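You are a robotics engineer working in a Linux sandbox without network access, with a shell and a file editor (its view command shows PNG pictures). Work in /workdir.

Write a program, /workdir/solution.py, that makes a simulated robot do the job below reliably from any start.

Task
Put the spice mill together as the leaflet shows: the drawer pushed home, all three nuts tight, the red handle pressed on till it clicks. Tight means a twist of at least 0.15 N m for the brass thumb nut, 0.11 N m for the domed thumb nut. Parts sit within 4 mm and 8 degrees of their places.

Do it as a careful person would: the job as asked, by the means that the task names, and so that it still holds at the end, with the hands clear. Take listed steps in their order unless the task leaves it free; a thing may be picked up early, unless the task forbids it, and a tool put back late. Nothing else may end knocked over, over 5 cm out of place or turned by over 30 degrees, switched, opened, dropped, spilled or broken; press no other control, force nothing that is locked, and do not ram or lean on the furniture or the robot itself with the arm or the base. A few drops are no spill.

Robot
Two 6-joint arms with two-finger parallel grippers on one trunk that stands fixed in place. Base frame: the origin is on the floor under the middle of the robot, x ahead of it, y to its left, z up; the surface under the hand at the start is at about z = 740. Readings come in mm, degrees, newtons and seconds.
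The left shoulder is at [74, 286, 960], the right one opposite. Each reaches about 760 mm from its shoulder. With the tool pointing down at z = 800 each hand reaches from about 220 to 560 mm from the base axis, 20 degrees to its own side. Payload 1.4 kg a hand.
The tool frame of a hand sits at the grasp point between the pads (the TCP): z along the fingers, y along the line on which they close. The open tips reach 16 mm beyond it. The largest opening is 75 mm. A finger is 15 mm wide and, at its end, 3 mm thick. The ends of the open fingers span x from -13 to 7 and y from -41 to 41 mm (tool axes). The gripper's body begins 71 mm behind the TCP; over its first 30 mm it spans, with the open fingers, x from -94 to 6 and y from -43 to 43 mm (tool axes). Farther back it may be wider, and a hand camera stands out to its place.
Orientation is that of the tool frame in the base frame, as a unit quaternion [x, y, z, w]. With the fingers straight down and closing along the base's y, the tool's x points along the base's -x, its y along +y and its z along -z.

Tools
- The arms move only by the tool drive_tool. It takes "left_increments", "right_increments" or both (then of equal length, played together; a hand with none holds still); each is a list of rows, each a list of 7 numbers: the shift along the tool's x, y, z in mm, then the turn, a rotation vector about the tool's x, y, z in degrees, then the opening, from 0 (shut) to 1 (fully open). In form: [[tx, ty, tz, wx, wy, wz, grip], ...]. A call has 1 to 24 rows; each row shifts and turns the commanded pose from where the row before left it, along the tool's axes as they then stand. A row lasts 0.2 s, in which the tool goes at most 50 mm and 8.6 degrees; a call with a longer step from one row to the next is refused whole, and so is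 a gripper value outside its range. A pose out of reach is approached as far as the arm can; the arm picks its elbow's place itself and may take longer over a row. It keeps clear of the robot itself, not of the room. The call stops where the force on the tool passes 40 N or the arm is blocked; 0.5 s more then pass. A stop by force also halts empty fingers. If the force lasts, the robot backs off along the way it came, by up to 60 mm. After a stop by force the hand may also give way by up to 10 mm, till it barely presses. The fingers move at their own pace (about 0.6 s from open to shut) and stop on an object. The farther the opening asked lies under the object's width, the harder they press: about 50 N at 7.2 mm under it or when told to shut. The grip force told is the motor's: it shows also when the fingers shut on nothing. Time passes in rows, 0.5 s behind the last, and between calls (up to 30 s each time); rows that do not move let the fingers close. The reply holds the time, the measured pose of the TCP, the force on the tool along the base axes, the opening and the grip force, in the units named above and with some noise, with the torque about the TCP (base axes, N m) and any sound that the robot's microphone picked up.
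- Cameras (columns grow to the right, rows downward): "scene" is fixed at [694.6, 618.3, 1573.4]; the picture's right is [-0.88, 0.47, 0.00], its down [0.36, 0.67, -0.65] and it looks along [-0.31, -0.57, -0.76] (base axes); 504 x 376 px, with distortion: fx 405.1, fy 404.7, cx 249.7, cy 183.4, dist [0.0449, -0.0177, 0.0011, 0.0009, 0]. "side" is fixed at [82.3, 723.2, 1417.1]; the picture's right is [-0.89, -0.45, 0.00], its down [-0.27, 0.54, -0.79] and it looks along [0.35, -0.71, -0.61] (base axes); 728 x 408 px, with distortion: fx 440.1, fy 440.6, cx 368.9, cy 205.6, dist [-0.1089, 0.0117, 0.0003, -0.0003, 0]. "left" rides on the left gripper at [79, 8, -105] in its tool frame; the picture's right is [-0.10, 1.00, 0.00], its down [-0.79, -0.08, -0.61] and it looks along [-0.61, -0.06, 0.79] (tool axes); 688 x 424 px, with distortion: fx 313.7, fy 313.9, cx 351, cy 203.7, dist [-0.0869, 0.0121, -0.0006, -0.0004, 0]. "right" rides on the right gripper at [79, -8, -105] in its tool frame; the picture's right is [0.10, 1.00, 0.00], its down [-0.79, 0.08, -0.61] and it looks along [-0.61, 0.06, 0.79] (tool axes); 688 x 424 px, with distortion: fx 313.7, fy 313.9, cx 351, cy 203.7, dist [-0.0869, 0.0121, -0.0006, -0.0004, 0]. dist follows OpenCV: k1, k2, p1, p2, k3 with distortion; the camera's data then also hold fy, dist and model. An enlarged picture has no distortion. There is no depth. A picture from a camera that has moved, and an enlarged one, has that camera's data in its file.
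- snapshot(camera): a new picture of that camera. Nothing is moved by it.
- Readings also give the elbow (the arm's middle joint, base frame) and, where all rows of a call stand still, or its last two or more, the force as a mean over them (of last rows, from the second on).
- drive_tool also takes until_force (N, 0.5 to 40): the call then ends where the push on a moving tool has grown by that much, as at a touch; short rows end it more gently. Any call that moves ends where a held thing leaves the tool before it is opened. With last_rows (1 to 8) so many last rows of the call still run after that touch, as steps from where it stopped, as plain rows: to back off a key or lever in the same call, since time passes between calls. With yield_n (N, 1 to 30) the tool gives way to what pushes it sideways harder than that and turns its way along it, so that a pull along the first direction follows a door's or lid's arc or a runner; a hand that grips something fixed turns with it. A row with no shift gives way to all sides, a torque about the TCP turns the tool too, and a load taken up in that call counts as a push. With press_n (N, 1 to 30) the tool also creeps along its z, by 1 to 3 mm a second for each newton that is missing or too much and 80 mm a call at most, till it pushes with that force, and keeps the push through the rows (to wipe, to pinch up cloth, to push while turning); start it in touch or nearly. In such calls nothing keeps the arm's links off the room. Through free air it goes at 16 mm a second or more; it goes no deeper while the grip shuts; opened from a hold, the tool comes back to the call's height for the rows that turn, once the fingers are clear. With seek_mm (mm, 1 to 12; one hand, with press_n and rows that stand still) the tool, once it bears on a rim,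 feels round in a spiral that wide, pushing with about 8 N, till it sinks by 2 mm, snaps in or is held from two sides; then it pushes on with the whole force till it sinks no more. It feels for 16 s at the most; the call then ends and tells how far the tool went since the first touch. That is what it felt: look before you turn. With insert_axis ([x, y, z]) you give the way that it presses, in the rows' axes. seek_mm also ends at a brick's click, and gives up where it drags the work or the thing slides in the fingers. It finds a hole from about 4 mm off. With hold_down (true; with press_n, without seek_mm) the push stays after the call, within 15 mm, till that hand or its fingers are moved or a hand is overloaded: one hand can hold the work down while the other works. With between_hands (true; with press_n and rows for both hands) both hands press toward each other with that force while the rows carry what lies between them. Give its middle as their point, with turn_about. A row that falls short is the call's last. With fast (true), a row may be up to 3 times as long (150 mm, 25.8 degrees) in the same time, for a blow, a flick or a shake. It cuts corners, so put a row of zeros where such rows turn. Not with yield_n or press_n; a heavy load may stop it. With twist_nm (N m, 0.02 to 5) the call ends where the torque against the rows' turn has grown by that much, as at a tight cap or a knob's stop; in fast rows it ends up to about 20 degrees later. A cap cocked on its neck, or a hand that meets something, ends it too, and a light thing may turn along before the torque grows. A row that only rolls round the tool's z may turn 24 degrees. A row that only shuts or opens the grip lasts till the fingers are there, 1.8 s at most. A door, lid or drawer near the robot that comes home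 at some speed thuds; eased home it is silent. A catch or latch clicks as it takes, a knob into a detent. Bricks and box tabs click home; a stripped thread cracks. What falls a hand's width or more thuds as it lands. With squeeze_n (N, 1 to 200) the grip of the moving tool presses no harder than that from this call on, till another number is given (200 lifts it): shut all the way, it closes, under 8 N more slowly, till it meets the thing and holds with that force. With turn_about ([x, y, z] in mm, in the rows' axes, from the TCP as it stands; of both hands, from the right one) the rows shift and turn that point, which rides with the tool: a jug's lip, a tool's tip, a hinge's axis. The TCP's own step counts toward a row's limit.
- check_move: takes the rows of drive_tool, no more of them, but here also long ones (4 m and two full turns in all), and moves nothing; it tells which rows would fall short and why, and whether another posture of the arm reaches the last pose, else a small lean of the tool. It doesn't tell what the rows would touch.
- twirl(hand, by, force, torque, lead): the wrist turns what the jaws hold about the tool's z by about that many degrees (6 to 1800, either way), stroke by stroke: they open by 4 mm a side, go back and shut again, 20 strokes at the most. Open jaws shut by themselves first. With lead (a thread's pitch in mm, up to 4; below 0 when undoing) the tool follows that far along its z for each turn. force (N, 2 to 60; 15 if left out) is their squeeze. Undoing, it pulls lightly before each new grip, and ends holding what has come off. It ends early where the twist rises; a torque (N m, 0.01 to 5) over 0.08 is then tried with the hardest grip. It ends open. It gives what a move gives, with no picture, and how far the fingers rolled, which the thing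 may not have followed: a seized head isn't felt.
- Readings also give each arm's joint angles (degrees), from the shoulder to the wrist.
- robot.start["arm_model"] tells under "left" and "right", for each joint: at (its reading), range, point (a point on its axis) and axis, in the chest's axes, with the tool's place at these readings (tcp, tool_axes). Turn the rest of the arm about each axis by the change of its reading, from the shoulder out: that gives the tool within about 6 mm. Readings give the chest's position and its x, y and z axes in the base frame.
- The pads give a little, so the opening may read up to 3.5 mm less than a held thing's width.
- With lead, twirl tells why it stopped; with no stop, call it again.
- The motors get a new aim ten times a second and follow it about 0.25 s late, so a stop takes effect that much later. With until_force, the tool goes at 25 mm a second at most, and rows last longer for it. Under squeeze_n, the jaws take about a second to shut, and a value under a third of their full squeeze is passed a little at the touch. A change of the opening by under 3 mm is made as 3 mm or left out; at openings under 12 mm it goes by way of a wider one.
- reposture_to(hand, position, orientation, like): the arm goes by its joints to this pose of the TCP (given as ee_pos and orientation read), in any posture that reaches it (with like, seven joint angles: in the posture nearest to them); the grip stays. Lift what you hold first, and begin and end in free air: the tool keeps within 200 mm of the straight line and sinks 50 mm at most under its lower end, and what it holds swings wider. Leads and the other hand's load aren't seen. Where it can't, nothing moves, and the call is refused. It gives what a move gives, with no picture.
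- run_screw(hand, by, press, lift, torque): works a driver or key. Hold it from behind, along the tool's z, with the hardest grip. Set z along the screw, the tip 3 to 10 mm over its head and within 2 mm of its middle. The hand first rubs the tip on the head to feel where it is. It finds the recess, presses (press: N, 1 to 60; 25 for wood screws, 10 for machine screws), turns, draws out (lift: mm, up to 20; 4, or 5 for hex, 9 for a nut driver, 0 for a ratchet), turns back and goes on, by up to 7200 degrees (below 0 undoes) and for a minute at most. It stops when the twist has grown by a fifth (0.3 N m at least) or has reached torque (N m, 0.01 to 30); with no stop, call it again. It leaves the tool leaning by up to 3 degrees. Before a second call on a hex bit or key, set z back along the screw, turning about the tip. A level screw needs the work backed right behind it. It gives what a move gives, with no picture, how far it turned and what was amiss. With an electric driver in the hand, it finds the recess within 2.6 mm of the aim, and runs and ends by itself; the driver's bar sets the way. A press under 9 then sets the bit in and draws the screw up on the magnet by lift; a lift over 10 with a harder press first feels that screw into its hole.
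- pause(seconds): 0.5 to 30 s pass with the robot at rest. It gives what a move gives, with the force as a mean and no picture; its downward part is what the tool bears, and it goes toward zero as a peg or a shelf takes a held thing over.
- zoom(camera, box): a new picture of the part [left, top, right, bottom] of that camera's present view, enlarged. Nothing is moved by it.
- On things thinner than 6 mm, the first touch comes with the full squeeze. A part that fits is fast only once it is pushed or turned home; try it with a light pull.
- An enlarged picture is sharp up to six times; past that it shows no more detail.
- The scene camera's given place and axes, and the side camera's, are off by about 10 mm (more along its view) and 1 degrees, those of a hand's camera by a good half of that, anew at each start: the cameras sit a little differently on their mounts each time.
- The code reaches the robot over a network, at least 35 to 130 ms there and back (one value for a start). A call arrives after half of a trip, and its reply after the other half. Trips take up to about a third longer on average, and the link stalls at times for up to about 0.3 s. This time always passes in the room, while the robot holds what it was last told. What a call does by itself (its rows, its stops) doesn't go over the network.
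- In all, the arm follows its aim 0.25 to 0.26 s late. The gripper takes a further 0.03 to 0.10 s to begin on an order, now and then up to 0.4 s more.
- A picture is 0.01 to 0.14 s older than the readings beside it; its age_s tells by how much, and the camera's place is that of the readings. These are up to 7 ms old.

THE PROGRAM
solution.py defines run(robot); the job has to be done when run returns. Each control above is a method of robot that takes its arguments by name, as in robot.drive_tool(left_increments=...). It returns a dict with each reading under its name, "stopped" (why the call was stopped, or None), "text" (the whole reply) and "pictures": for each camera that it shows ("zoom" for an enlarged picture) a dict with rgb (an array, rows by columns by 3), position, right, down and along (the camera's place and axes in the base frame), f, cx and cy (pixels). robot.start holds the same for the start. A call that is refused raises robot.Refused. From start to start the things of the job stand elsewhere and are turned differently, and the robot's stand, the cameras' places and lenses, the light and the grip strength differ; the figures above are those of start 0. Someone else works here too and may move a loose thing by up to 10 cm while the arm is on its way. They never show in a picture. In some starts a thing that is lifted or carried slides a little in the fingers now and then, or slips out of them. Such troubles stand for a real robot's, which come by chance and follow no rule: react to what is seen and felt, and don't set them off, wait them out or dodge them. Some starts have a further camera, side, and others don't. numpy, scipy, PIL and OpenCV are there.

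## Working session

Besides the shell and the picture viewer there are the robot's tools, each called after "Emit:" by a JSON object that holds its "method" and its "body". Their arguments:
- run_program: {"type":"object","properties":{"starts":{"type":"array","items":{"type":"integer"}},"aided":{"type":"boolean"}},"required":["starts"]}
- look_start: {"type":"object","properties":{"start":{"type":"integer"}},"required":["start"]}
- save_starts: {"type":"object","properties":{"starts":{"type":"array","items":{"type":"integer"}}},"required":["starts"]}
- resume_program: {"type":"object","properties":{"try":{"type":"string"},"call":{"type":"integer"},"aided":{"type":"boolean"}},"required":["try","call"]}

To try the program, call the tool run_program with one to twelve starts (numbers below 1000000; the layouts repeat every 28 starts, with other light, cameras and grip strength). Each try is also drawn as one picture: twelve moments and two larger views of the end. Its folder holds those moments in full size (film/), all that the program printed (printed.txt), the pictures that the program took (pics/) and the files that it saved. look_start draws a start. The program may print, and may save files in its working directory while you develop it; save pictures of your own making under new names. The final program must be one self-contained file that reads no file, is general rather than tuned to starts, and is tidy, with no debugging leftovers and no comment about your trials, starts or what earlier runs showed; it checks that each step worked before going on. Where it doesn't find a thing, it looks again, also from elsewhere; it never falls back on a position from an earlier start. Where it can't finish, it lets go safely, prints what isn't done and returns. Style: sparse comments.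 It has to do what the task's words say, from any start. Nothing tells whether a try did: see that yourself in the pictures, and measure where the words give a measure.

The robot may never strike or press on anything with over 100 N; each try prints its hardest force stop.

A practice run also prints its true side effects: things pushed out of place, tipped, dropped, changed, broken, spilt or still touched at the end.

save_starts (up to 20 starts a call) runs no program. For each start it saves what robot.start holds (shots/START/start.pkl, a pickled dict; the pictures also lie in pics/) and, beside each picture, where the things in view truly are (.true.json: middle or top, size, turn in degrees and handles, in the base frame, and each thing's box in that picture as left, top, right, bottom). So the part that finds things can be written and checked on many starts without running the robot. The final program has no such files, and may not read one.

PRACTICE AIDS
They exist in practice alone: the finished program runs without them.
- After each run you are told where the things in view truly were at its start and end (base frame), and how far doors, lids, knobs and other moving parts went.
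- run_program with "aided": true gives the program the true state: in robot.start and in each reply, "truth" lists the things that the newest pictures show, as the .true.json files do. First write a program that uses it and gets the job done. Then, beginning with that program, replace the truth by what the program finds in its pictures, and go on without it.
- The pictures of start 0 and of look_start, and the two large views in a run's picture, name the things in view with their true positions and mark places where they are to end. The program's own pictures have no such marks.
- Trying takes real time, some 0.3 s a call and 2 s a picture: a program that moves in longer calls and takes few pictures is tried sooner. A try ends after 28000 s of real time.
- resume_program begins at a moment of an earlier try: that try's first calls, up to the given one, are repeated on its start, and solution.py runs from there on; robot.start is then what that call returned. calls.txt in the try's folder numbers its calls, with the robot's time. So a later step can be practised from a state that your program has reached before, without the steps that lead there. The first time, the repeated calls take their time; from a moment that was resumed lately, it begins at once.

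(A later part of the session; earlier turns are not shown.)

```bash
cd /workdir; cat src/d_shapes.py src/e_bench.py
```

```text
# ---------------------------------------------------------------- the gripper and the parts

FINGER = np.array([(-70, -90, 2.5, 24), (-50.1, -61.4, 2.5, 23.86), (-30, -46.9, 2.2, 15.61), (-10.4, -28.5, 0.58, 7.64), (16, -6.4, 0, 2.84)])
HOUSINGS = np.array([((-94, -45, -120), (7, 45, -59)), ((-80, -36, -150), (-8, 36, -120)), ((-134, -90, -230), (46, 90, -140)),
                     ((66, -25, -131), (103, 25, -93)), ((-14, -15, -135), (70, 15, -105))], float)
AROUND = range(0, 360, 15)
LEANS = (-20, -10, 0, 10, 18, 26, 34, 42)
SIDEWAYS = (-90, -60, -50, 50, 60, 75, 90)


def finger_pair(width):
    rings = np.array([[(6, inner, z), (6, outer, z), (3 + back / 2, outer, z), (back, inner + 2, z), (back, inner, z)]
                      for z, back, inner, outer in FINGER]) + (0, width / 2, 0)
    return solid(rings), solid(rings[:, ::-1] * (1, -1, 1))


def gripper(width):
    return Shape(*finger_pair(width), block((-94, 7), (-45, 45), (-100, -59)))


def box_distance(P, low, high):
    return np.maximum(low - P, P - high).max(1)


def gripper_distance(P, shut, opened):
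    """Distance of points in the tool frame from the hand, with the fingers anywhere between two widths."""
    x, y, z = P.T
    back, outer = np.interp(z, FINGER[:, 0], FINGER[:, 1]), np.interp(z, FINGER[:, 0], FINGER[:, 3])
    finger = np.max([z - 16, -80 - z, x - 6, 0.77 * (back - x), shut / 2 - abs(y), 0.93 * (abs(y) - opened / 2 - outer)], axis=0)
    return np.min([finger, *(box_distance(P, *box) for box in HOUSINGS)], axis=0)


def gripper_corners(width):
    tips = [(x, side * (width / 2 + y), z) for z, back, inner, outer in FINGER[[0, 4]] for x in (back, 6) for y in (0, outer) for side in (1, -1)]
    return np.array(tips + [corner for box in HOUSINGS for corner in itertools.product(*box.T)])


def surface_points(piece, spacing=4.0):
    points, faces = piece
    a, b, c = points[faces.T]
    size = np.cumsum(np.linalg.norm(np.cross(b - a, c - a), axis=1) / 2 + 1e-9)
    chosen = np.searchsorted(size, np.arange(0, size[-1], spacing ** 2))
    shares = np.random.default_rng(0).dirichlet((0.6, 0.6, 0.6), len(chosen))
    return np.einsum('nk,nkj->nj', shares, points[faces[chosen]])


def disc_profile(inner, outer, height, inside, outside):
    """A ring with chamfers of the given sizes."""
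    lower = [(inner, inside), (inner + inside, 0), (outer - outside, 0), (outer, outside)]
    return lower + [(r, height - z) for r, z in lower[::-1]]


def peg(radius, low, high, T):
    return lathe([(0, low), (radius, low), (radius, high - 0.8), (radius - 0.8, high), (0, high)], T, 14)


def rim(radius, height, T=np.eye(4)):
    """The edge of a hole in a flat top."""
    return lathe([(radius, height), (radius + 0.01, height), (radius, height + 0.02)], T)


Grip = collections.namedtuple('Grip', 'pose width lean')


def grips(point, width, floor, beyond=5.0, yaws=AROUND, leans=LEANS):
    """Tool poses that pinch a part at a point, with the tips past it but above the floor."""
    found = []
    for yaw, lean in itertools.product(yaws, leans):
        room = (point[2] - floor - 6.2 * abs(np.sin(np.radians(lean)))) / np.cos(np.radians(min(abs(lean), 85)))
        found.append(Grip(pointing(point, yaw, lean) @ shift(z=np.clip(room, 1.5, beyond) - 16), width, lean))
    return found


WEIGHTS = dict(body=0, knob=0, drawer=1.0, burr=1.5, spindle=1.05, hopper=3.0, washer=0.07, nut=0.5, spacer=0.02, wheel=0.6, crank=0.8, handle=0.15)


class Part:
    """A thing of the job. Its origin is at the foot of its axis."""

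    def __init__(self, name, pieces, grips=(), spin=True, flips=False):
        self.name, self.shape, self.grips, self.spin, self.flips = name, Shape(*pieces), grips, spin, flips
        self.cloud = surface_points(self.shape.at(np.eye(4)))
        self.box = np.array([self.shape.points.min(0), self.shape.points.max(0)])
        self.height, self.radius = self.box[1, 2], np.linalg.norm(self.shape.points[:, :2], axis=1).max()
        self.weight = WEIGHTS[name.split()[-1]]
        self.pose = None
        self.seat = None

    @property
    def middle(self):
        return apply(self.pose, self.box.mean(0))

    @property
    def mesh(self):
        return self.shape.at(self.pose)

    def corners(self, T):
        return apply(T, list(itertools.product(*self.box.T)))


STUDS = (shift(-54, 54), shift(54, -54))
PIN = shift(88)


def make_parts():
    both, turns = LEANS + SIDEWAYS, (np.eye(4), turn(z=180))
    body = [block((-64, 72), (-72, 72), (0, 12), 2), block((-70.2, 70.2), (-70.2, 70.2), (66, 76), 6.5),
            block((-62.2, 62), (47.4, 61.8), (12, 66)), block((-62.2, 62), (-61.8, -47.4), (12, 66)),
            block((50, 61.9), (-47.4, 47.4), (12, 66)), rim(20.5, 76), *(peg(2.85, 76, 100.2, T) for T in STUDS)]
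    drawer = [block((-7.7, 0), (-52.8, 52.8), (0, 41.3), 1),
              block((0, 100.2), (-46.1, 46.1), (0, 2, 33.4, 35, 36, 36, 35, 33.4, 4.4), 3, (1, 0, 0, 0.4, 1.8, 3.5, 4.9, 5.3, 5.3)),
              lathe([(0, 0), (4.7, 0), (4.7, 6.3), (8.8, 9.2), (8.8, 18.7), (7.3, 20.2), (0, 20.2)], shift(-7.7, 0, 21.2) @ turn(y=-90), 16)]
    hopper = [lathe([(25.5, 0), (31.05, 0), (31.05, 13), (29.2, 13), (41.9, 35.8), (38.8, 35.8), (25.5, 13)], sides=36),
              lathe([(4.2, 34.5), (10.1, 34.5), (10.1, 49.3), (9.4, 50), (5.7, 50), (4.2, 48.5)], sides=20),
              *(block((9, 41), (-4, 4), (34.4, 38.2), T=T) for T in turns), *(block((28, 88), (-12.05, 12.05), (0, 3.5), 6.3, T=T) for T in turns),
              *(rim(3.55, 3.5, T @ shift(76.4)) for T in turns)]
    crank = [lathe([(4.1, 0), (11.03, 0), (11.03, 15.1), (10.33, 15.8), (5.05, 15.8), (4.1, 14.85)]), block((8, 95.8), (-6.7, 6.7), (0, 5), 1),
             peg(2.92, 5, 23.6, PIN)]
    ring = [(14.7, 0), (19, 0), (20, 1), (20, 16), (24.5, 16), (24.5, 27), (23.5, 28), (18.95, 28), (14.7, 15.8)]
    spindle = [(0, 0), (3, 0), (3, 10), (13.5, 10), (8, 29.3), (3.93, 29.3), (3.93, 109.7), (2.85, 110.4), (2.85, 122.8), (2.05, 123.6), (0, 123.6)]
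    nut = [(3.3, 0), (7.7, 0), (7.7, 7.3), (11.25, 7.3), (11.25, 19.3), (11, 20), (4.16, 20), (3.3, 19.15)]
    wheel = [(4.47, 0), (16.7, 0), (16.7, 8.55), (16.58, 9), (5.28, 9), (4.47, 8.2)]
    dome = [(3.2, 0.8), (4.05, 0), (10.4, 0), (10.9, 0.5), (10.9, 13.7), (10.65, 13.9), (10, 16.7), (8.05, 19.7), (4.8, 22), (0, 23), (0, 10), (3.2, 10)]
    handle = [(3, 1.5), (4.5, 0), (8.9, 0), (12.92, 10), (13, 18), (11.96, 26), (7.85, 31.2), (4, 32.6), (0, 33), (0, 15), (3, 15)]
    walls = [g for y in (43.5, -43.5) for g in grips((45, y, 30), 5.3, 0, 10, (0, 180))]
    walls += grips((-1.2, -20, 33), 13, 0, 8, (90,)) + grips((-1.2, 20, 33), 13, 0, 8, (270,))
    ledges = [g for y in (45.3, -45.3) for g in grips((0, y, 72), 49.7, 0, 6, (0, 180))]
    parts = [Part('body', body, ledges, spin=False), Part('drawer', drawer, walls, spin=False),
             Part('ring burr', [lathe(ring, sides=36)], grips((0, 0, 23.5), 49, 17.5, 6, leans=both)),
             Part('spindle', [lathe(spindle, sides=16)], grips((0, 0, 98), 7.9, 0, 12, leans=both)),
             Part('hopper', hopper, grips((0, 0, 46), 20.2, 39.5, 7), spin=False),
             Part('spacer', [lathe(disc_profile(4.42, 8.02, 12, 0.82, 0.5))], grips((0, 0, 7.5), 16, 2, 4, leans=both), flips=True),
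             Part('wheel', [lathe(wheel, sides=36)], grips((0, 0, 6), 33.6, 1.8, 4.2, leans=both), flips=True),
             Part('crank', crank, grips((0, 0, 12), 22, 6, 6), spin=False),
             Part('domed nut', [lathe(dome)], grips((0, 0, 9), 22, 2.5, 5.5, leans=both)),
             Part('handle', [lathe(handle, sides=24)], grips((0, 0, 16), 26, 2, 7, leans=both))]
    for which in ('first', 'second'):
        parts += [Part(which + ' washer', [lathe(disc_profile(3.55, 10.5, 3, 0.6, 0.5))], grips((0, 0, 2), 21, -2.5, 3), flips=True),
                  Part(which + ' brass nut', [lathe(nut)], grips((0, 0, 14), 22.8, 6, 6, leans=both))]
    parts[0].cloud = parts[0].cloud[np.hypot(*parts[0].cloud.T[:2]) > 20.4]
    return {part.name: part for part in parts}


# ---------------------------------------------------------------- the bench and the ways across it

Option = collections.namedtuple('Option', 'cost hand grip tool pose')
HOVER = 42.0
REGRASP = 5.0


def holders(green, cream):
    """Meshes of the pegs, the cup and the rests that are fixed to the boards."""
    pegs = [lathe([(0, 0), (7, 0), (7, 8), (2.2, 8), (2.2, 14), (0, 14)], cream @ shift(-110, y), 14) for y in (-20, 40)]
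    cup = lathe([(0, 0), (21, 0), (21, 29), (15.5, 29), (15.5, 2), (0, 2)], cream @ shift(100, -105))
    rests = [block((7, 43), (y - 4.5, y + 4.5), (0, 9), T=green) for y in (72.5, 20.5)]
    return [*pegs, cup, block((77, 123), (-128, -82), (0, 5), 4, T=cream), *rests]


def lying(part, spot, yaw):
    """Pose of a round part on its side, with its top towards yaw."""
    return standing(spot + UP * part.radius, yaw) @ turn(y=90) @ shift(z=-part.height / 2)


def cheapest(takes, puts):
    """The cheapest pair of a way to take a part and a way to put it that share their grip."""
    return min(((takes[key].cost + puts[key].cost, takes[key], puts[key]) for key in takes if key in puts),
               key=lambda pair: pair[0], default=(np.inf, None, None))


class Bench:
    """Knows where everything stands and where there is room for the hands."""

    def __init__(self, robot):
        self.hands = [Hand(robot, name) for name in ('left', 'right')]
        self.parts = make_parts()
        self.body = self.parts['body']
        self.body.seat = np.eye(4)
        self.boards, self.holders, self.fixed = [], [], np.zeros((0, 3))
        self.reserved = np.zeros((0, 3))

    def set_boards(self, green, cream):
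        """Takes the poses of the boards' tops. The leaflet leans behind them and the table ends before them."""
        self.boards, self.holders = [green, cream], holders(green, cream)
        self.centre = (green[:3, 3] + cream[:3, 3]) / 2 * (1, 1, 0) + TABLE * UP
        side = np.linspace(-150, 150, 61)
        edge = np.array([p for s in side for e in (-150, 150) for p in ((s, e, 0), (e, s, 0))])
        leaflet = [self.centre + (168 + 0.56 * z, y, z) for z in range(0, 270, 9) for y in range(-216, 217, 9)]
        self.fixed = np.vstack([*(apply(T, edge) for T in self.boards), *map(surface_points, self.holders), leaflet])

    def floor(self, P):
        on_board = sum((np.abs(apply(inv(T), P)[..., :2]) < 150).all(-1) for T in self.boards)
        return TABLE + 10 * np.minimum(on_board, 1)

    def placed(self, *but):
        """The parts whose place is known and that no hand holds."""
        return [p for p in self.parts.values() if p.pose is not None and p not in but and all(h.part is not p for h in self.hands)]

    def mill(self):
        return [part for part in self.placed() if part.seat is not None]

    def set_mill(self, pose):
        for part in self.mill():
            part.pose = pose @ part.seat

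    def cloud(self, *but):
        return np.vstack([self.fixed, *(apply(part.pose, part.cloud) for part in self.placed(*but))])

    def gap(self, tool, cloud, shut, opened):
        """Room between the gripper and its surroundings. The finger tips may come close to the table."""
        corners, P = apply(tool, gripper_corners(opened)), apply(inv(moved(tool, 3 * UP)), cloud)
        P = P[(np.abs(P - (-15, 0, -105)) < (140, 110, 145)).all(1)]
        above = corners[:, 2] - self.floor(corners)
        above[8:16] *= 6 if above[8:16].min() > 0 else 1
        return min(above.min(), gripper_distance(P, shut, opened).min(initial=25))

    def travel(self, hand, goal):
        """Moves a hand by the lowest way that is free."""
        start, end, hand.trim = hand.goal, hand.reach(goal), np.zeros(6)
        cloud, widths = self.cloud(), sorted((hand.width, hand.width if hand.part else hand.grip * 75))
        tree = cKDTree(cloud)

        def room(tool):
            gap = self.gap(tool, cloud, *widths)
            if hand.part:
                P = apply(tool @ hand.load, hand.part.cloud[::len(hand.part.cloud) // 300 + 1])
                gap = min(gap, (P[:, 2] - self.floor(P)).min(), tree.query(P, distance_upper_bound=30)[0].min() - 2)
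            return gap

        ends = [(tool[:3, 3], room(tool)) for tool in (hand.pose_at(start), goal)]
        best = (-np.inf, None)
        for height in (0, 830, 860, 895, 930, 970, 1015, 1060):
            path = [start, hand.lifted(start, height), hand.lifted(end, height), end]
            spare = 0.0
            for tool in map(hand.pose_at, hand.steps(path, 14)):
                need = min(15, *(0.6 * gap - 1 + 0.08 * norm(tool[:3, 3] - at) for at, gap in ends))
                spare = min(spare, room(tool) - need)
                if spare < best[0]:
                    break
            best = max(best, (spare, path), key=lambda way: way[0])
            if spare >= 0:
                break
        if best[0] < -2:
            note('tight way', best[0], [g for _, g in ends])
        if best[0] < -12:
            raise Trouble('there is no free way for the %s hand' % hand.name)
        stopped = hand.swing(best[1][1:])
        if stopped:
            raise Trouble('the %s hand was stopped on its way: %s' % (hand.name, stopped))

    def park(self, hand):
        rest = pointing((250, -hand.kin.sign * 440, 990), -hand.kin.sign * 20)
        if norm(hand.pose[:3, 3] - rest[:3, 3]) > 40:
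            self.travel(hand, rest)

    def use(self, hand):
        for other in self.hands:
            if other is not hand:
                self.park(other)

    def options(self, part, poses, away=HOVER * UP, leans=None, tip=0.0):
        """For each hand and kind of grip, the best way to hold a part at one of the poses and to move it away.
        With tip, a part held from the side may stand that far askew."""
        reachable, found = [], {}
        for pose, (number, grip) in itertools.product(poses, enumerate(part.grips)):
            if leans is not None and grip.lean not in leans:
                continue
            if tip and abs(grip.lean) > 45:
                heel = pose @ turn(z=heading(grip.pose[:3, 1]) - 90)
                pose = moved(heel @ turn(y=np.sign(grip.lean) * tip) @ inv(heel) @ pose, UP * part.radius * np.sin(np.radians(tip)))
            tool = pose @ grip.pose
            if abs(tool[2, 1]) > 0.32 or tool[2, 2] > 0.05:
                continue
            for hand in self.hands:
                slack = hand.slack(moved(tool, away))
                if slack > 2 and (slack := min(slack, hand.slack(tool))) > 2:
                    cost = 5 / slack + (angle(tool[:3, 2], -UP) / 45) ** 2 + 20 * tool[2, 1] ** 2 + abs(hand.angles(tool)[5]) / 300
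                    reachable.append(((hand.name, grip.lean if part.spin else number), Option(cost, hand, grip, tool, pose)))
        cloud = self.cloud(part)
        cloud = cloud[np.linalg.norm(cloud - poses[0][:3, 3], axis=1) < 330]
        for key, option in sorted(reachable, key=lambda item: item[1].cost):
            if key in found and found[key].cost < option.cost + 0.25:
                continue
            width = option.grip.width
            gap = gripper_distance(apply(inv(option.grip.pose), part.cloud), width + 12, width + 12).min() + 3
            for share in (0, 0.25, 0.55, 1):
                if gap > 2.5:
                    gap = min(gap, self.gap(moved(option.tool, away * share), cloud, width, width + 12))
            cost = option.cost + 12 / max(gap, 1) ** 1.5
            if gap > 2.5 and (key not in found or cost < found[key].cost):
                found[key] = option._replace(cost=cost)
        return found

    def spots(self, part, things):
        """Free, level places for a part, in reach of the hands and apart from each other."""
        grid = self.centre + [(x, y, 0) for x in range(-160, 101, 15) for y in range(-450, 451, 15)]
        grid[:, 2] = self.floor(grid)
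        size = np.ptp(part.box, axis=0)[:2].max() / 2
        level = np.all([self.floor(grid + (min(size, 35) + 12) * direction(a)) == grid[:, 2] for a in range(0, 360, 30)], axis=0)
        room = things.query(grid[:, :2])[0] - size
        reach = np.array([np.linalg.norm((grid - hand.kin.base)[:, :2], axis=1) for hand in self.hands])
        cost = np.maximum(reach - ((470,), (420,)), 0).T @ (0.1, 0.4) + np.maximum(260 - reach, 0).sum(0) - np.minimum(room, 75)
        found = []
        for k in np.argsort(cost):
            if level[k] and room[k] > (22 if part.spin else 0) and all(norm(grid[k] - spot) > 85 for spot in found):
                found.append(grid[k])
        return found[:6 if part.spin else 4]

    def rests(self, part, avoid):
        """Places and attitudes in which a part can be left: for each, the ways to put it there and to take it again."""
        things = np.vstack([self.cloud(part), *avoid])
        things = cKDTree(things[things[:, 2] > TABLE + 11, :2])
        found, upright = [], part.pose[2, 2] > 0.7
        for spot in self.spots(part, things):
            for yaw in (0,) if part.spin else range(0, 360, 30):
                pose = standing(spot, yaw) @ frame(-part.box.mean(0) * (1, 1, 0))
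                if things.query(apply(pose, part.cloud)[:, :2])[0].min() > 9:
                    takes = self.options(part, [pose])
                    tipped = {} if upright else self.options(part, [pose], leans=SIDEWAYS, tip=16)
                    found.append(({**{key: o._replace(cost=o.cost + 1.5) for key, o in tipped.items()}, **takes}, takes))
            for yaw in () if upright or not part.spin else range(0, 360, 45):
                takes = self.options(part, [lying(part, spot, yaw)])
                found.append((takes, takes))
        return found

    def attitudes(self, part):
        """The part's pose, in each of the forms that look alike."""
        pose = part.pose
        if part.spin and abs(pose[2, 2]) < 0.7:
            pose = pose @ turn(z=heading(-pose[2, :3]))
        return [pose, pose @ shift(z=part.height) @ turn(y=180) @ turn(z=180)] if part.flips else [pose]

    def ease(self, part):
        return min((option.cost for option in self.options(part, self.attitudes(part)).values()), default=np.inf)

    def route(self, part, goals):
        """The first move on the best way to one of the goals: how to take the part, how to put it, and whether that is all."""
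        here = self.options(part, self.attitudes(part))
        cost, take, put = cheapest(here, goals or {})
        best = (cost, take, put, True)
        if here and cost > REGRASP + 2:
            rests = self.rests(part, [self.reserved] if goals is None else [])
            onward = [cheapest(takes, goals)[0] if goals is not None else cheapest(takes, takes)[0] / 4 for _, takes in rests]
            if goals is not None:
                onward = [min(rest, *(cheapest(takes, puts)[0] + REGRASP + more for (puts, _), more in zip(rests, onward)))
                          for (_, takes), rest in zip(rests, onward)]
            for (puts, _), rest in zip(rests, onward):
                cost, take, put = cheapest(here, puts)
                best = min(best, (cost + REGRASP + rest, take, put, False), key=lambda way: way[0])
        if best[1] is None or best[0] == np.inf:
            raise Trouble('no grip can move the %s' % part.name)
        return best[1:]
```

```bash
cd /workdir; cat src/f_sight.py src/g_handle.py src/h_job.py
```

```text
# ---------------------------------------------------------------- finding things

class Lookout(Bench):
    """Finds the parts and keeps their poses up to date."""

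    def near(self, point, *but):
        """Meshes that may hide something at a point."""
        meshes = [part.mesh for part in self.placed(*but)] + self.holders
        meshes = [mesh for mesh in meshes if np.linalg.norm(mesh[0] - point, axis=1).min() < 110]
        return meshes + [hand.part.shape.at(hand.pose @ hand.load) for hand in self.hands if hand.part and hand.part not in but]

    def rested(self, part, pose):
        """The pose, let down onto the table or a board."""
        P = apply(pose, np.r_[part.shape.points, part.cloud])
        return moved(pose, UP * (self.floor(P) - P[:, 2]).max())

    def adjust(self, part, views, pose, spread, yaw=8.0):
        """Fits a loose part near a pose and tells how well it shows."""
        middle, axis = apply(pose, part.box.mean(0)), angle(pose[:3, 2], UP)
        askew = abs(wrap(axis, 90)) > 4
        spread = (spread, spread, *((2.5, 6, 6) if askew else (1, 0.7, 0.7)), 0.1 if part.spin and axis < 45 else yaw)
        motion, seen = refit([part.shape.at(pose)], views, frame(middle), spread, self.near(middle, part))
        return motion @ pose, seen

    def identify(self, part, views, at, spread):
        """The way of resting near a place that fits the pictures best."""
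        poses = [standing(at, yaw) @ frame(-part.box.mean(0)) for yaw in ((0,) if part.spin else range(0, 360, 20))]
        if part.spin:
            poses += [lying(part, at, yaw) for yaw in range(0, 180 if part.flips else 360, 30)]
        ring = np.array([direction(a) for a in range(0, 360, 15)])
        slope = (self.floor(at + part.radius * ring) - TABLE) @ ring
        if norm(slope) > 1:
            poses += [frame(at) @ frame(R=rot(np.cross(unit(slope), UP) * tilt)) @ frame(-at) @ poses[0] for tilt in (14, 26)]
        return max((self.adjust(part, views, self.rested(part, pose), spread, 15) for pose in poses), key=lambda found: found[1])

    def inspect(self, hand, part):
        """Looks at a loose part from where the hand is and corrects its pose."""
        view = hand.look(part.corners(part.pose), 16)
        if getattr(part, 'tilt', 0) > 4:
            part.tilt = 0
            pose, seen = self.identify(part, [view], part.middle, 4)
        else:
            pose, seen = self.adjust(part, [view], part.pose, 5)
        note('inspect', part.name, seen, pose[:3, 3] - part.pose[:3, 3], rotvec(pose @ inv(part.pose)))
        DEBUG(view, [(part.shape, pose)], 'inspect %s %.2f' % (part.name, seen))
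        if seen < 0.25:
            raise Trouble('the %s is not where it was' % part.name)
        part.pose = pose

    def sight_mill(self, view, spread=4.0):
        """Corrects the mill's pose from a picture."""
        mill = self.mill()
        motion, seen = refit([part.mesh for part in mill], [view], self.body.pose @ shift(z=75), (spread, spread, 0.8, 0.3, 0.3, spread * 0.7),
                             self.near(self.body.middle, *mill), 3 * (spread > 2))
        note('mill', seen, (motion @ self.body.pose)[:3, 3] - self.body.pose[:3, 3], rotvec(motion))
        if seen < 0.25:
            raise Trouble('the mill is not where it was')
        self.set_mill(motion @ self.body.pose)

    def sight_load(self, hand, view, spread=1.0):
        """Corrects the held part's pose in the fingers from a picture."""
        part = hand.part
        motion, seen = refit([part.shape.at(view.tool @ hand.load)], [view], view.tool @ shift(z=11),
                             spread * np.array([1.5, 0.4, 1.5, 0.8, 3, 0.8 if part.spin else 2]), self.near(view.tool[:3, 3], part), 3 * (spread > 0.6))
        change = inv(view.tool @ shift(z=11)) @ motion @ view.tool @ shift(z=11)
        note('load', part.name, seen, change[:3, 3], rotvec(change))
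        if seen > 0.25:
            hand.load = inv(view.tool) @ motion @ view.tool @ hand.load
        return seen


# ---------------------------------------------------------------- taking and putting parts

def spun(pose, like):
    """The pose, turned about its own z to come closest to another."""
    R = pose[:3, :3].T @ like[:3, :3]
    return pose @ turn(z=np.degrees(np.arctan2(R[1, 0] - R[0, 1], R[0, 0] + R[1, 1])))


class Handler(Lookout):
    """Moves parts about."""

    def pick(self, part, option, lift=HOVER):
        """Takes a part. Gives up, so that the plan can be made anew, if it is not quite where it was thought to be."""
        hand, grip = option.hand, option.grip
        self.use(hand)
        part.pose, hand.grip = option.pose, min(grip.width + 12, 75) / 75
        self.travel(hand, moved(option.tool, HOVER * UP))
        if part is self.body:
            self.sight_mill(hand.look(part.corners(part.pose)))
        else:
            self.inspect(hand, part)
        tool = (spun(part.pose, option.pose) if part.spin else part.pose) @ grip.pose
        if norm(tool[:3, 3] - option.tool[:3, 3]) > 7 or norm(rotvec(inv(tool) @ option.tool)) > 8:
            return False
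        hand.line(moved(tool, 14 * UP))
        hand.line(tool, 5)
        hand.settle(tool, swing=2.5, tries=2)
        at = hand.pose
        hand.fingers(0)
        note('pick', part.name, hand.name, grip.lean, 'off', (inv(tool) @ at)[:3, 3], (inv(tool) @ hand.pose)[:3, 3], 'width', hand.width, hand.force)
        if abs(hand.width + 1 - grip.width) > 3:
            self.let_go(hand, grip.width + 12)
            raise Trouble('the fingers missed the %s' % part.name)
        hand.part, hand.held = part, hand.width
        hand.load = frame((inv(hand.pose) @ tool)[:3, 3] * (1, 0, 1)) @ inv(grip.pose)
        if lift:
            hand.bear(-part.weight, part.middle)
            hand.line(moved(hand.pose, lift * UP), 10)
            self.keep(hand)
        return True

    def keep(self, hand):
        """Makes sure that the hand still has its part."""
        if hand.width < hand.held - 3:
            part, hand.part = hand.part, None
            hand.bear()
            part.pose = None
            raise Trouble('the %s slipped out of the fingers' % part.name)

    def let_go(self, hand, width, rise=HOVER):
        hand.bear()
        hand.trim = np.zeros(6)
        hand.drive([hand.kin.inverse(hand.reading)], False)
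        hand.fingers(width)
        hand.part = None
        hand.line(moved(hand.pose, rise * UP), 12)

    def put_down(self, option):
        hand = option.hand
        part = hand.part
        self.travel(hand, moved(option.tool, HOVER * UP))
        self.keep(hand)
        self.sight_load(hand, hand.look(part.corners(hand.pose @ hand.load)))
        pose = spun(option.pose, hand.pose @ hand.load) if part.spin else option.pose
        tool = self.rested(part, pose) @ inv(hand.load)
        hand.line(moved(tool, 8 * UP), 12)
        hand.bear(0.3 - part.weight)
        hand.line(moved(tool, -2 * UP), 3)
        pose = hand.pose @ hand.load
        note('put down', part.name, hand.name, option.grip.lean, (hand.pose - tool)[:3, 3], hand.force)
        self.let_go(hand, hand.width + 12)
        if pose[2, 2] > 0.7:
            pose = spun(standing(pose[:3, 3]), pose)
        part.pose = self.rested(part, pose)

    def fetch(self, part, goals, lift=HOVER):
        """Gets a part into a hand, by way of other grips where needed, and returns the goal that this grip can reach."""
        for _ in range(8):
            take, put, last = self.route(part, goals)
            note('route', part.name, take.hand.name, take.grip.lean, take.cost, put.cost, last, put.pose[:3, 3], put.pose[2, 2])
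            if self.pick(part, take, lift):
                if last:
                    return put
                self.put_down(put)
                if goals is None:
                    return None
        raise Trouble('the %s could not be got hold of' % part.name)

    def line_up(self, hand, seat, like, offset, first=False):
        """Looks at the held part and the mill and returns the tool pose that holds the part off its seat by the offset."""
        part = hand.part
        held = part.corners(hand.pose @ hand.load)
        view = hand.look(np.r_[held, held - unit(self.body.pose[:3, :3] @ offset) * (35 if first else 20)], 22 if first else 10)
        self.sight_load(hand, view, 1.0 if first else 0.5)
        self.sight_mill(view, 3.0 if first else 1.0)
        DEBUG(view, [(part.shape, view.tool @ hand.load), (Shape(*[p.mesh for p in self.mill()]), np.eye(4))], 'line up ' + part.name)
        return self.aim_at(hand, seat, like, offset)

    def aim_at(self, hand, seat, like, offset):
        pose = self.body.pose @ frame(offset) @ seat
        return (spun(pose, like @ hand.load) if hand.part.spin else pose) @ inv(hand.load)

    def off_seat(self, hand, seat):
        """Where the held part is, as seen from its seat, in the mill's axes."""
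        return (inv(self.body.pose) @ hand.pose @ hand.load)[:3, 3] - seat[:3, 3]

    def approach(self, hand, seat, like, entry):
        """Brings the held part to rest just above the place where it meets the mill."""
        self.travel(hand, self.aim_at(hand, seat, like, (entry + 14) * UP))
        self.keep(hand)
        tool = self.line_up(hand, seat, like, (entry + 3.5) * UP, True)
        hand.line(tool, 6)
        for _ in range(3):
            hand.settle(tool, 0.5)
            tool = self.line_up(hand, seat, like, (entry + 3.5) * UP)
            note('above', self.off_seat(hand, seat), 'trim', hand.trim, 'give', hand.give(hand.goal) - hand.trim)
            if norm(self.off_seat(hand, seat)[:2]) < 0.7:
                break

    def sink(self, hand, seat, like, height):
        """Lowers the held part along the mill's axis to a height above its seat, feeling round if it catches."""
        weight = hand.part.weight
        for radius in (2.5, 5.0, None):
            hand.bear(-weight)
            hand.line(self.aim_at(hand, seat, like, (height - 2) * UP), 3)
            top = self.off_seat(hand, seat)[2]
            note('sink', height, self.off_seat(hand, seat), hand.force)
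            if top < height + 1.8 or radius is None:
                return top < height + 1.8
            hand.bear(1.5 - weight)
            circle = [radius * min(k / 8, 1, (22 - k) / 3) * direction(45 * k) + UP * top for k in range(1, 23)]
            hand.drive([hand.reach(self.aim_at(hand, seat, like, offset)) for offset in circle])
            note('wiggle', radius, self.off_seat(hand, seat), hand.force)
            if self.off_seat(hand, seat)[2] < height + 1.8:
                return True


# ---------------------------------------------------------------- the job

class Assembler(Handler):
    """Follows the leaflet."""

    def sweep(self, place):
        """Points that the drawer and the mill pass over on their way to a place, and those needed round it."""
        def patch(pose, x, y):
            return apply(pose, [(a, b, 20) for a in np.linspace(*x, 24) for b in np.linspace(-y, y, 24)])

        start = self.body.pose
        return np.vstack([patch(start, (-215, -60), 58), patch(place, (-110, 103), 102),
                          *(patch(blend(start, place, t), (-80, 68), 68) for t in np.linspace(0, 1, 6))])

    def in_the_way(self, parts, sweep):
        way = cKDTree(sweep[:, :2])
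        return [part for part in parts if way.query(apply(part.pose, part.cloud)[:, :2])[0].min() < 10]

    def strays(self):
        return [part for part in self.placed() if part.spin and part.seat is None and part.name != 'spindle' and 'washer' not in part.name]

    def choose_place(self):
        """A place between the boards where the hands can work on the mill from straight above."""
        start, best = self.body.pose, (np.inf, self.body.pose)
        left, right = (hand.kin.base[:2] for hand in self.hands)
        hemmed = [part for part in self.strays() if norm(part.middle - start[:3, 3]) < 190 and self.ease(part) > 4]
        for x, y in itertools.product(range(-130, 61, 10), range(-70, 71, 10)):
            pose = frame(self.centre + (x, y, 0), start[:3, :3])
            corners = apply(pose, list(itertools.product((-72, 80), (-80, 80), (0,))))
            if (self.floor(corners) == TABLE).all() and corners[:, 0].min() > self.centre[0] - 200:
                at = pose[:2, 3]
                cost = 4 * max(norm(at - right) - 375, 0) + max(norm(at - left) - 470, 0) + 0.3 * norm(at - start[:2, 3])
                if cost < best[0]:
                    cost += 120 * len(self.in_the_way(hemmed, self.sweep(pose)))
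                    best = min(best, (cost, pose), key=lambda place: place[0])
        return best[1]

    def clear_way(self, place):
        """Moves aside the parts that lie in the way of the drawer or of the mill."""
        self.reserved = self.sweep(place)
        while True:
            ease = {part: self.ease(part) for part in self.in_the_way(self.strays(), self.reserved)}
            note('in the way', {p.name: round(e, 1) for p, e in ease.items()})
            if min(ease.values(), default=np.inf) == np.inf:
                return
            self.fetch(min(ease, key=ease.get), None)

    def slide_drawer(self):
        drawer, seat = self.parts['drawer'], shift(-62.2, 0, 10.8)
        goals = self.options(drawer, [self.body.pose @ shift(-38, 0, 2) @ seat], self.body.pose[:3, 0] * -85)
        goal = self.fetch(drawer, goals)
        hand, like = goal.hand, goal.tool
        self.travel(hand, self.aim_at(hand, seat, like, (-124, 0, 6)))
        self.keep(hand)
        for first in (True, False):
            hand.settle(self.line_up(hand, seat, like, (-116, 0, 5), first))
            note('before', self.off_seat(hand, seat))
        hand.line(self.aim_at(hand, seat, like, (-38, 0, 3)), 6)
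        note('slid', self.off_seat(hand, seat), hand.force)
        hand.line(self.aim_at(hand, seat, like, (-38, 0, -1.5)), 3)
        note('slid', self.off_seat(hand, seat), hand.force)
        drawer.pose = hand.pose @ hand.load
        self.let_go(hand, hand.width + 8, 60)
        hand.look()
        self.push_drawer()

    def push_drawer(self):
        drawer, seat = self.parts['drawer'], shift(-62.2, 0, 10.8)
        out = (inv(self.body.pose) @ drawer.pose)[0, 3] - seat[0, 3]
        pusher = Part('knob', [lathe([(0, 0), (1, 0), (0, 0.1)], sides=3)], grips((0, 0, 0), 0, -99, 6, (90, 270)), spin=False)
        at = lambda x: self.body.pose @ shift(x - 96, 0, 24)
        drawer.pose, drawer.seat = self.body.pose @ seat, seat
        option = min(self.options(pusher, [at(-12)], self.body.pose[:3, 0] * out).values(), key=lambda o: o.cost)
        drawer.pose = self.body.pose @ shift(out) @ seat
        hand = option.hand
        self.use(hand)
        hand.grip = 0
        self.travel(hand, at(out - 12) @ option.grip.pose)
        for x in (-10, 12):
            stopped = hand.line(at(x) @ option.grip.pose, 5)
            note('push', x, (inv(at(0)) @ hand.pose)[:3, 3], hand.force, stopped)
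        hand.line(at(-15) @ option.grip.pose)
        hand.line(moved(hand.pose, 70 * UP))
        drawer.pose = self.body.pose @ seat
        hand.fingers(75)
        self.verify(hand, drawer)

    def draw_mill(self, place):
        for _ in range(3):
            cost, take, put = cheapest(self.options(self.body, [self.body.pose]), self.options_at(place))
            if self.pick(self.body, take, 0):
                break
        hand = take.hand
        stopped = hand.line(place @ inv(hand.load), 10)
        note('dragged', stopped, (hand.pose @ hand.load - place)[:3, 3], hand.force)
        pose = hand.pose @ hand.load
        self.let_go(hand, hand.width + 10, 70)
        self.set_mill(spun(standing((*pose[:2, 3], TABLE)), pose))
        view = hand.look(self.body.corners(self.body.pose))
        self.sight_mill(view)
        self.reserved = np.zeros((0, 3))

    def options_at(self, place):
        start = self.body.pose
        self.set_mill(place)
        found = self.options(self.body, [place])
        self.set_mill(start)
        return found

    def verify(self, hand, part):
        view = hand.look(part.corners(part.pose), 30)
        self.sight_mill(view)
        motion, seen = refit([part.mesh], [view], self.body.pose @ frame(part.seat[:3, 3]), (1.5, 1.5, 4, 2, 2, 2), self.near(part.middle, part))
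        off = inv(self.body.pose) @ motion @ part.pose
        note('verify', part.name, seen, off[:3, 3] - part.seat[:3, 3], rotvec(off @ inv(part.seat)))
        DEBUG(view, [(part.shape, motion @ part.pose)], 'verify ' + part.name)

    def stack(self, name, seats, entry, leans=None, stages=(0,)):
        part = self.parts[name]
        goals = self.options(part, [self.body.pose @ shift(z=stages[-1]) @ seat for seat in seats], (entry + 14 - stages[-1]) * UP, leans)
        goal = self.fetch(part, goals)
        seat = min(seats, key=lambda seat: norm(rotvec(inv(self.body.pose @ seat) @ goal.pose)))
        hand = goal.hand
        self.approach(hand, seat, goal.tool, entry)
        for height in (entry - 7, *stages):
            if not self.sink(hand, seat, goal.tool, height):
                note('STUCK')
                break
        part.pose, part.seat = self.body.pose @ seat, seat
        self.let_go(hand, hand.width + 10, 30)
        self.verify(hand, part)

    def free_yaws(self, hand, part, grip, yaw):
        """The range of yaw round the given one in which the hand can turn a nut."""
        cloud, ends = self.cloud(part), []
        for step in (4, -4):
            end = yaw
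            while abs(end - yaw) < 240:
                tool = standing(part.pose[:3, 3], end + step) @ grip
                if min(hand.slack(tool), hand.slack(moved(tool, 8 * UP))) < 2.5 or self.gap(tool, cloud, 20, 34) < 8:
                    break
                end += step
            ends.append(end)
        return ends

    def screw(self, hand, part, torque):
        """Turns a nut down its thread, stroke by stroke, until it is tight."""
        grip = next(grip for grip in part.grips if grip.lean == 0)
        yaw = heading(-hand.pose[:3, 0])
        high, low = self.free_yaws(hand, part, grip.pose, yaw)
        note('yaws', high, low)
        at = lambda yaw: hand.reach(standing(part.pose[:3, 3], yaw) @ grip.pose)
        between = lambda a, b, step: [at(yaw) for yaw in np.linspace(a, b, int(abs(a - b) / step) + 2)[1:]]
        opened, turned = (grip.width + 11) / 75, 0
        for stroke in range(40):
            hand.bear(0)
            back = between(yaw, high, 16)
            hand.drive([hand.kin.inverse(hand.reading)] * 3 + back + back[-1:] * 2, grips=[opened] * (len(back) + 5), fast=True)
            if stroke % 3 == 0:
                self.verify(hand, part)
                note([(t['centre'], t['yaw']) for t in self.hands[0].robot.truth if 'nut' in t['name'] and t['centre'][2] > 800 or 'body' in t['name'] or t['name'] == 'iron crank'])
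            hand.fingers(0)
            hand.bear(1.5, part.middle)
            stopped = hand.drive(between(high, low, 8), twist_nm=0.15)
            yaw = high + wrap(heading(-hand.pose[:3, 0]) - high + 120) - 120
            turned += high - yaw
            note('stroke', stroke, turned, stopped, (inv(self.body.pose) @ hand.pose)[:3, 3] - part.seat[:3, 3], hand.reply[hand.name + '_ft_torque'], hand.force, hand.width)
            if stopped:
                break
        return yaw, at
```

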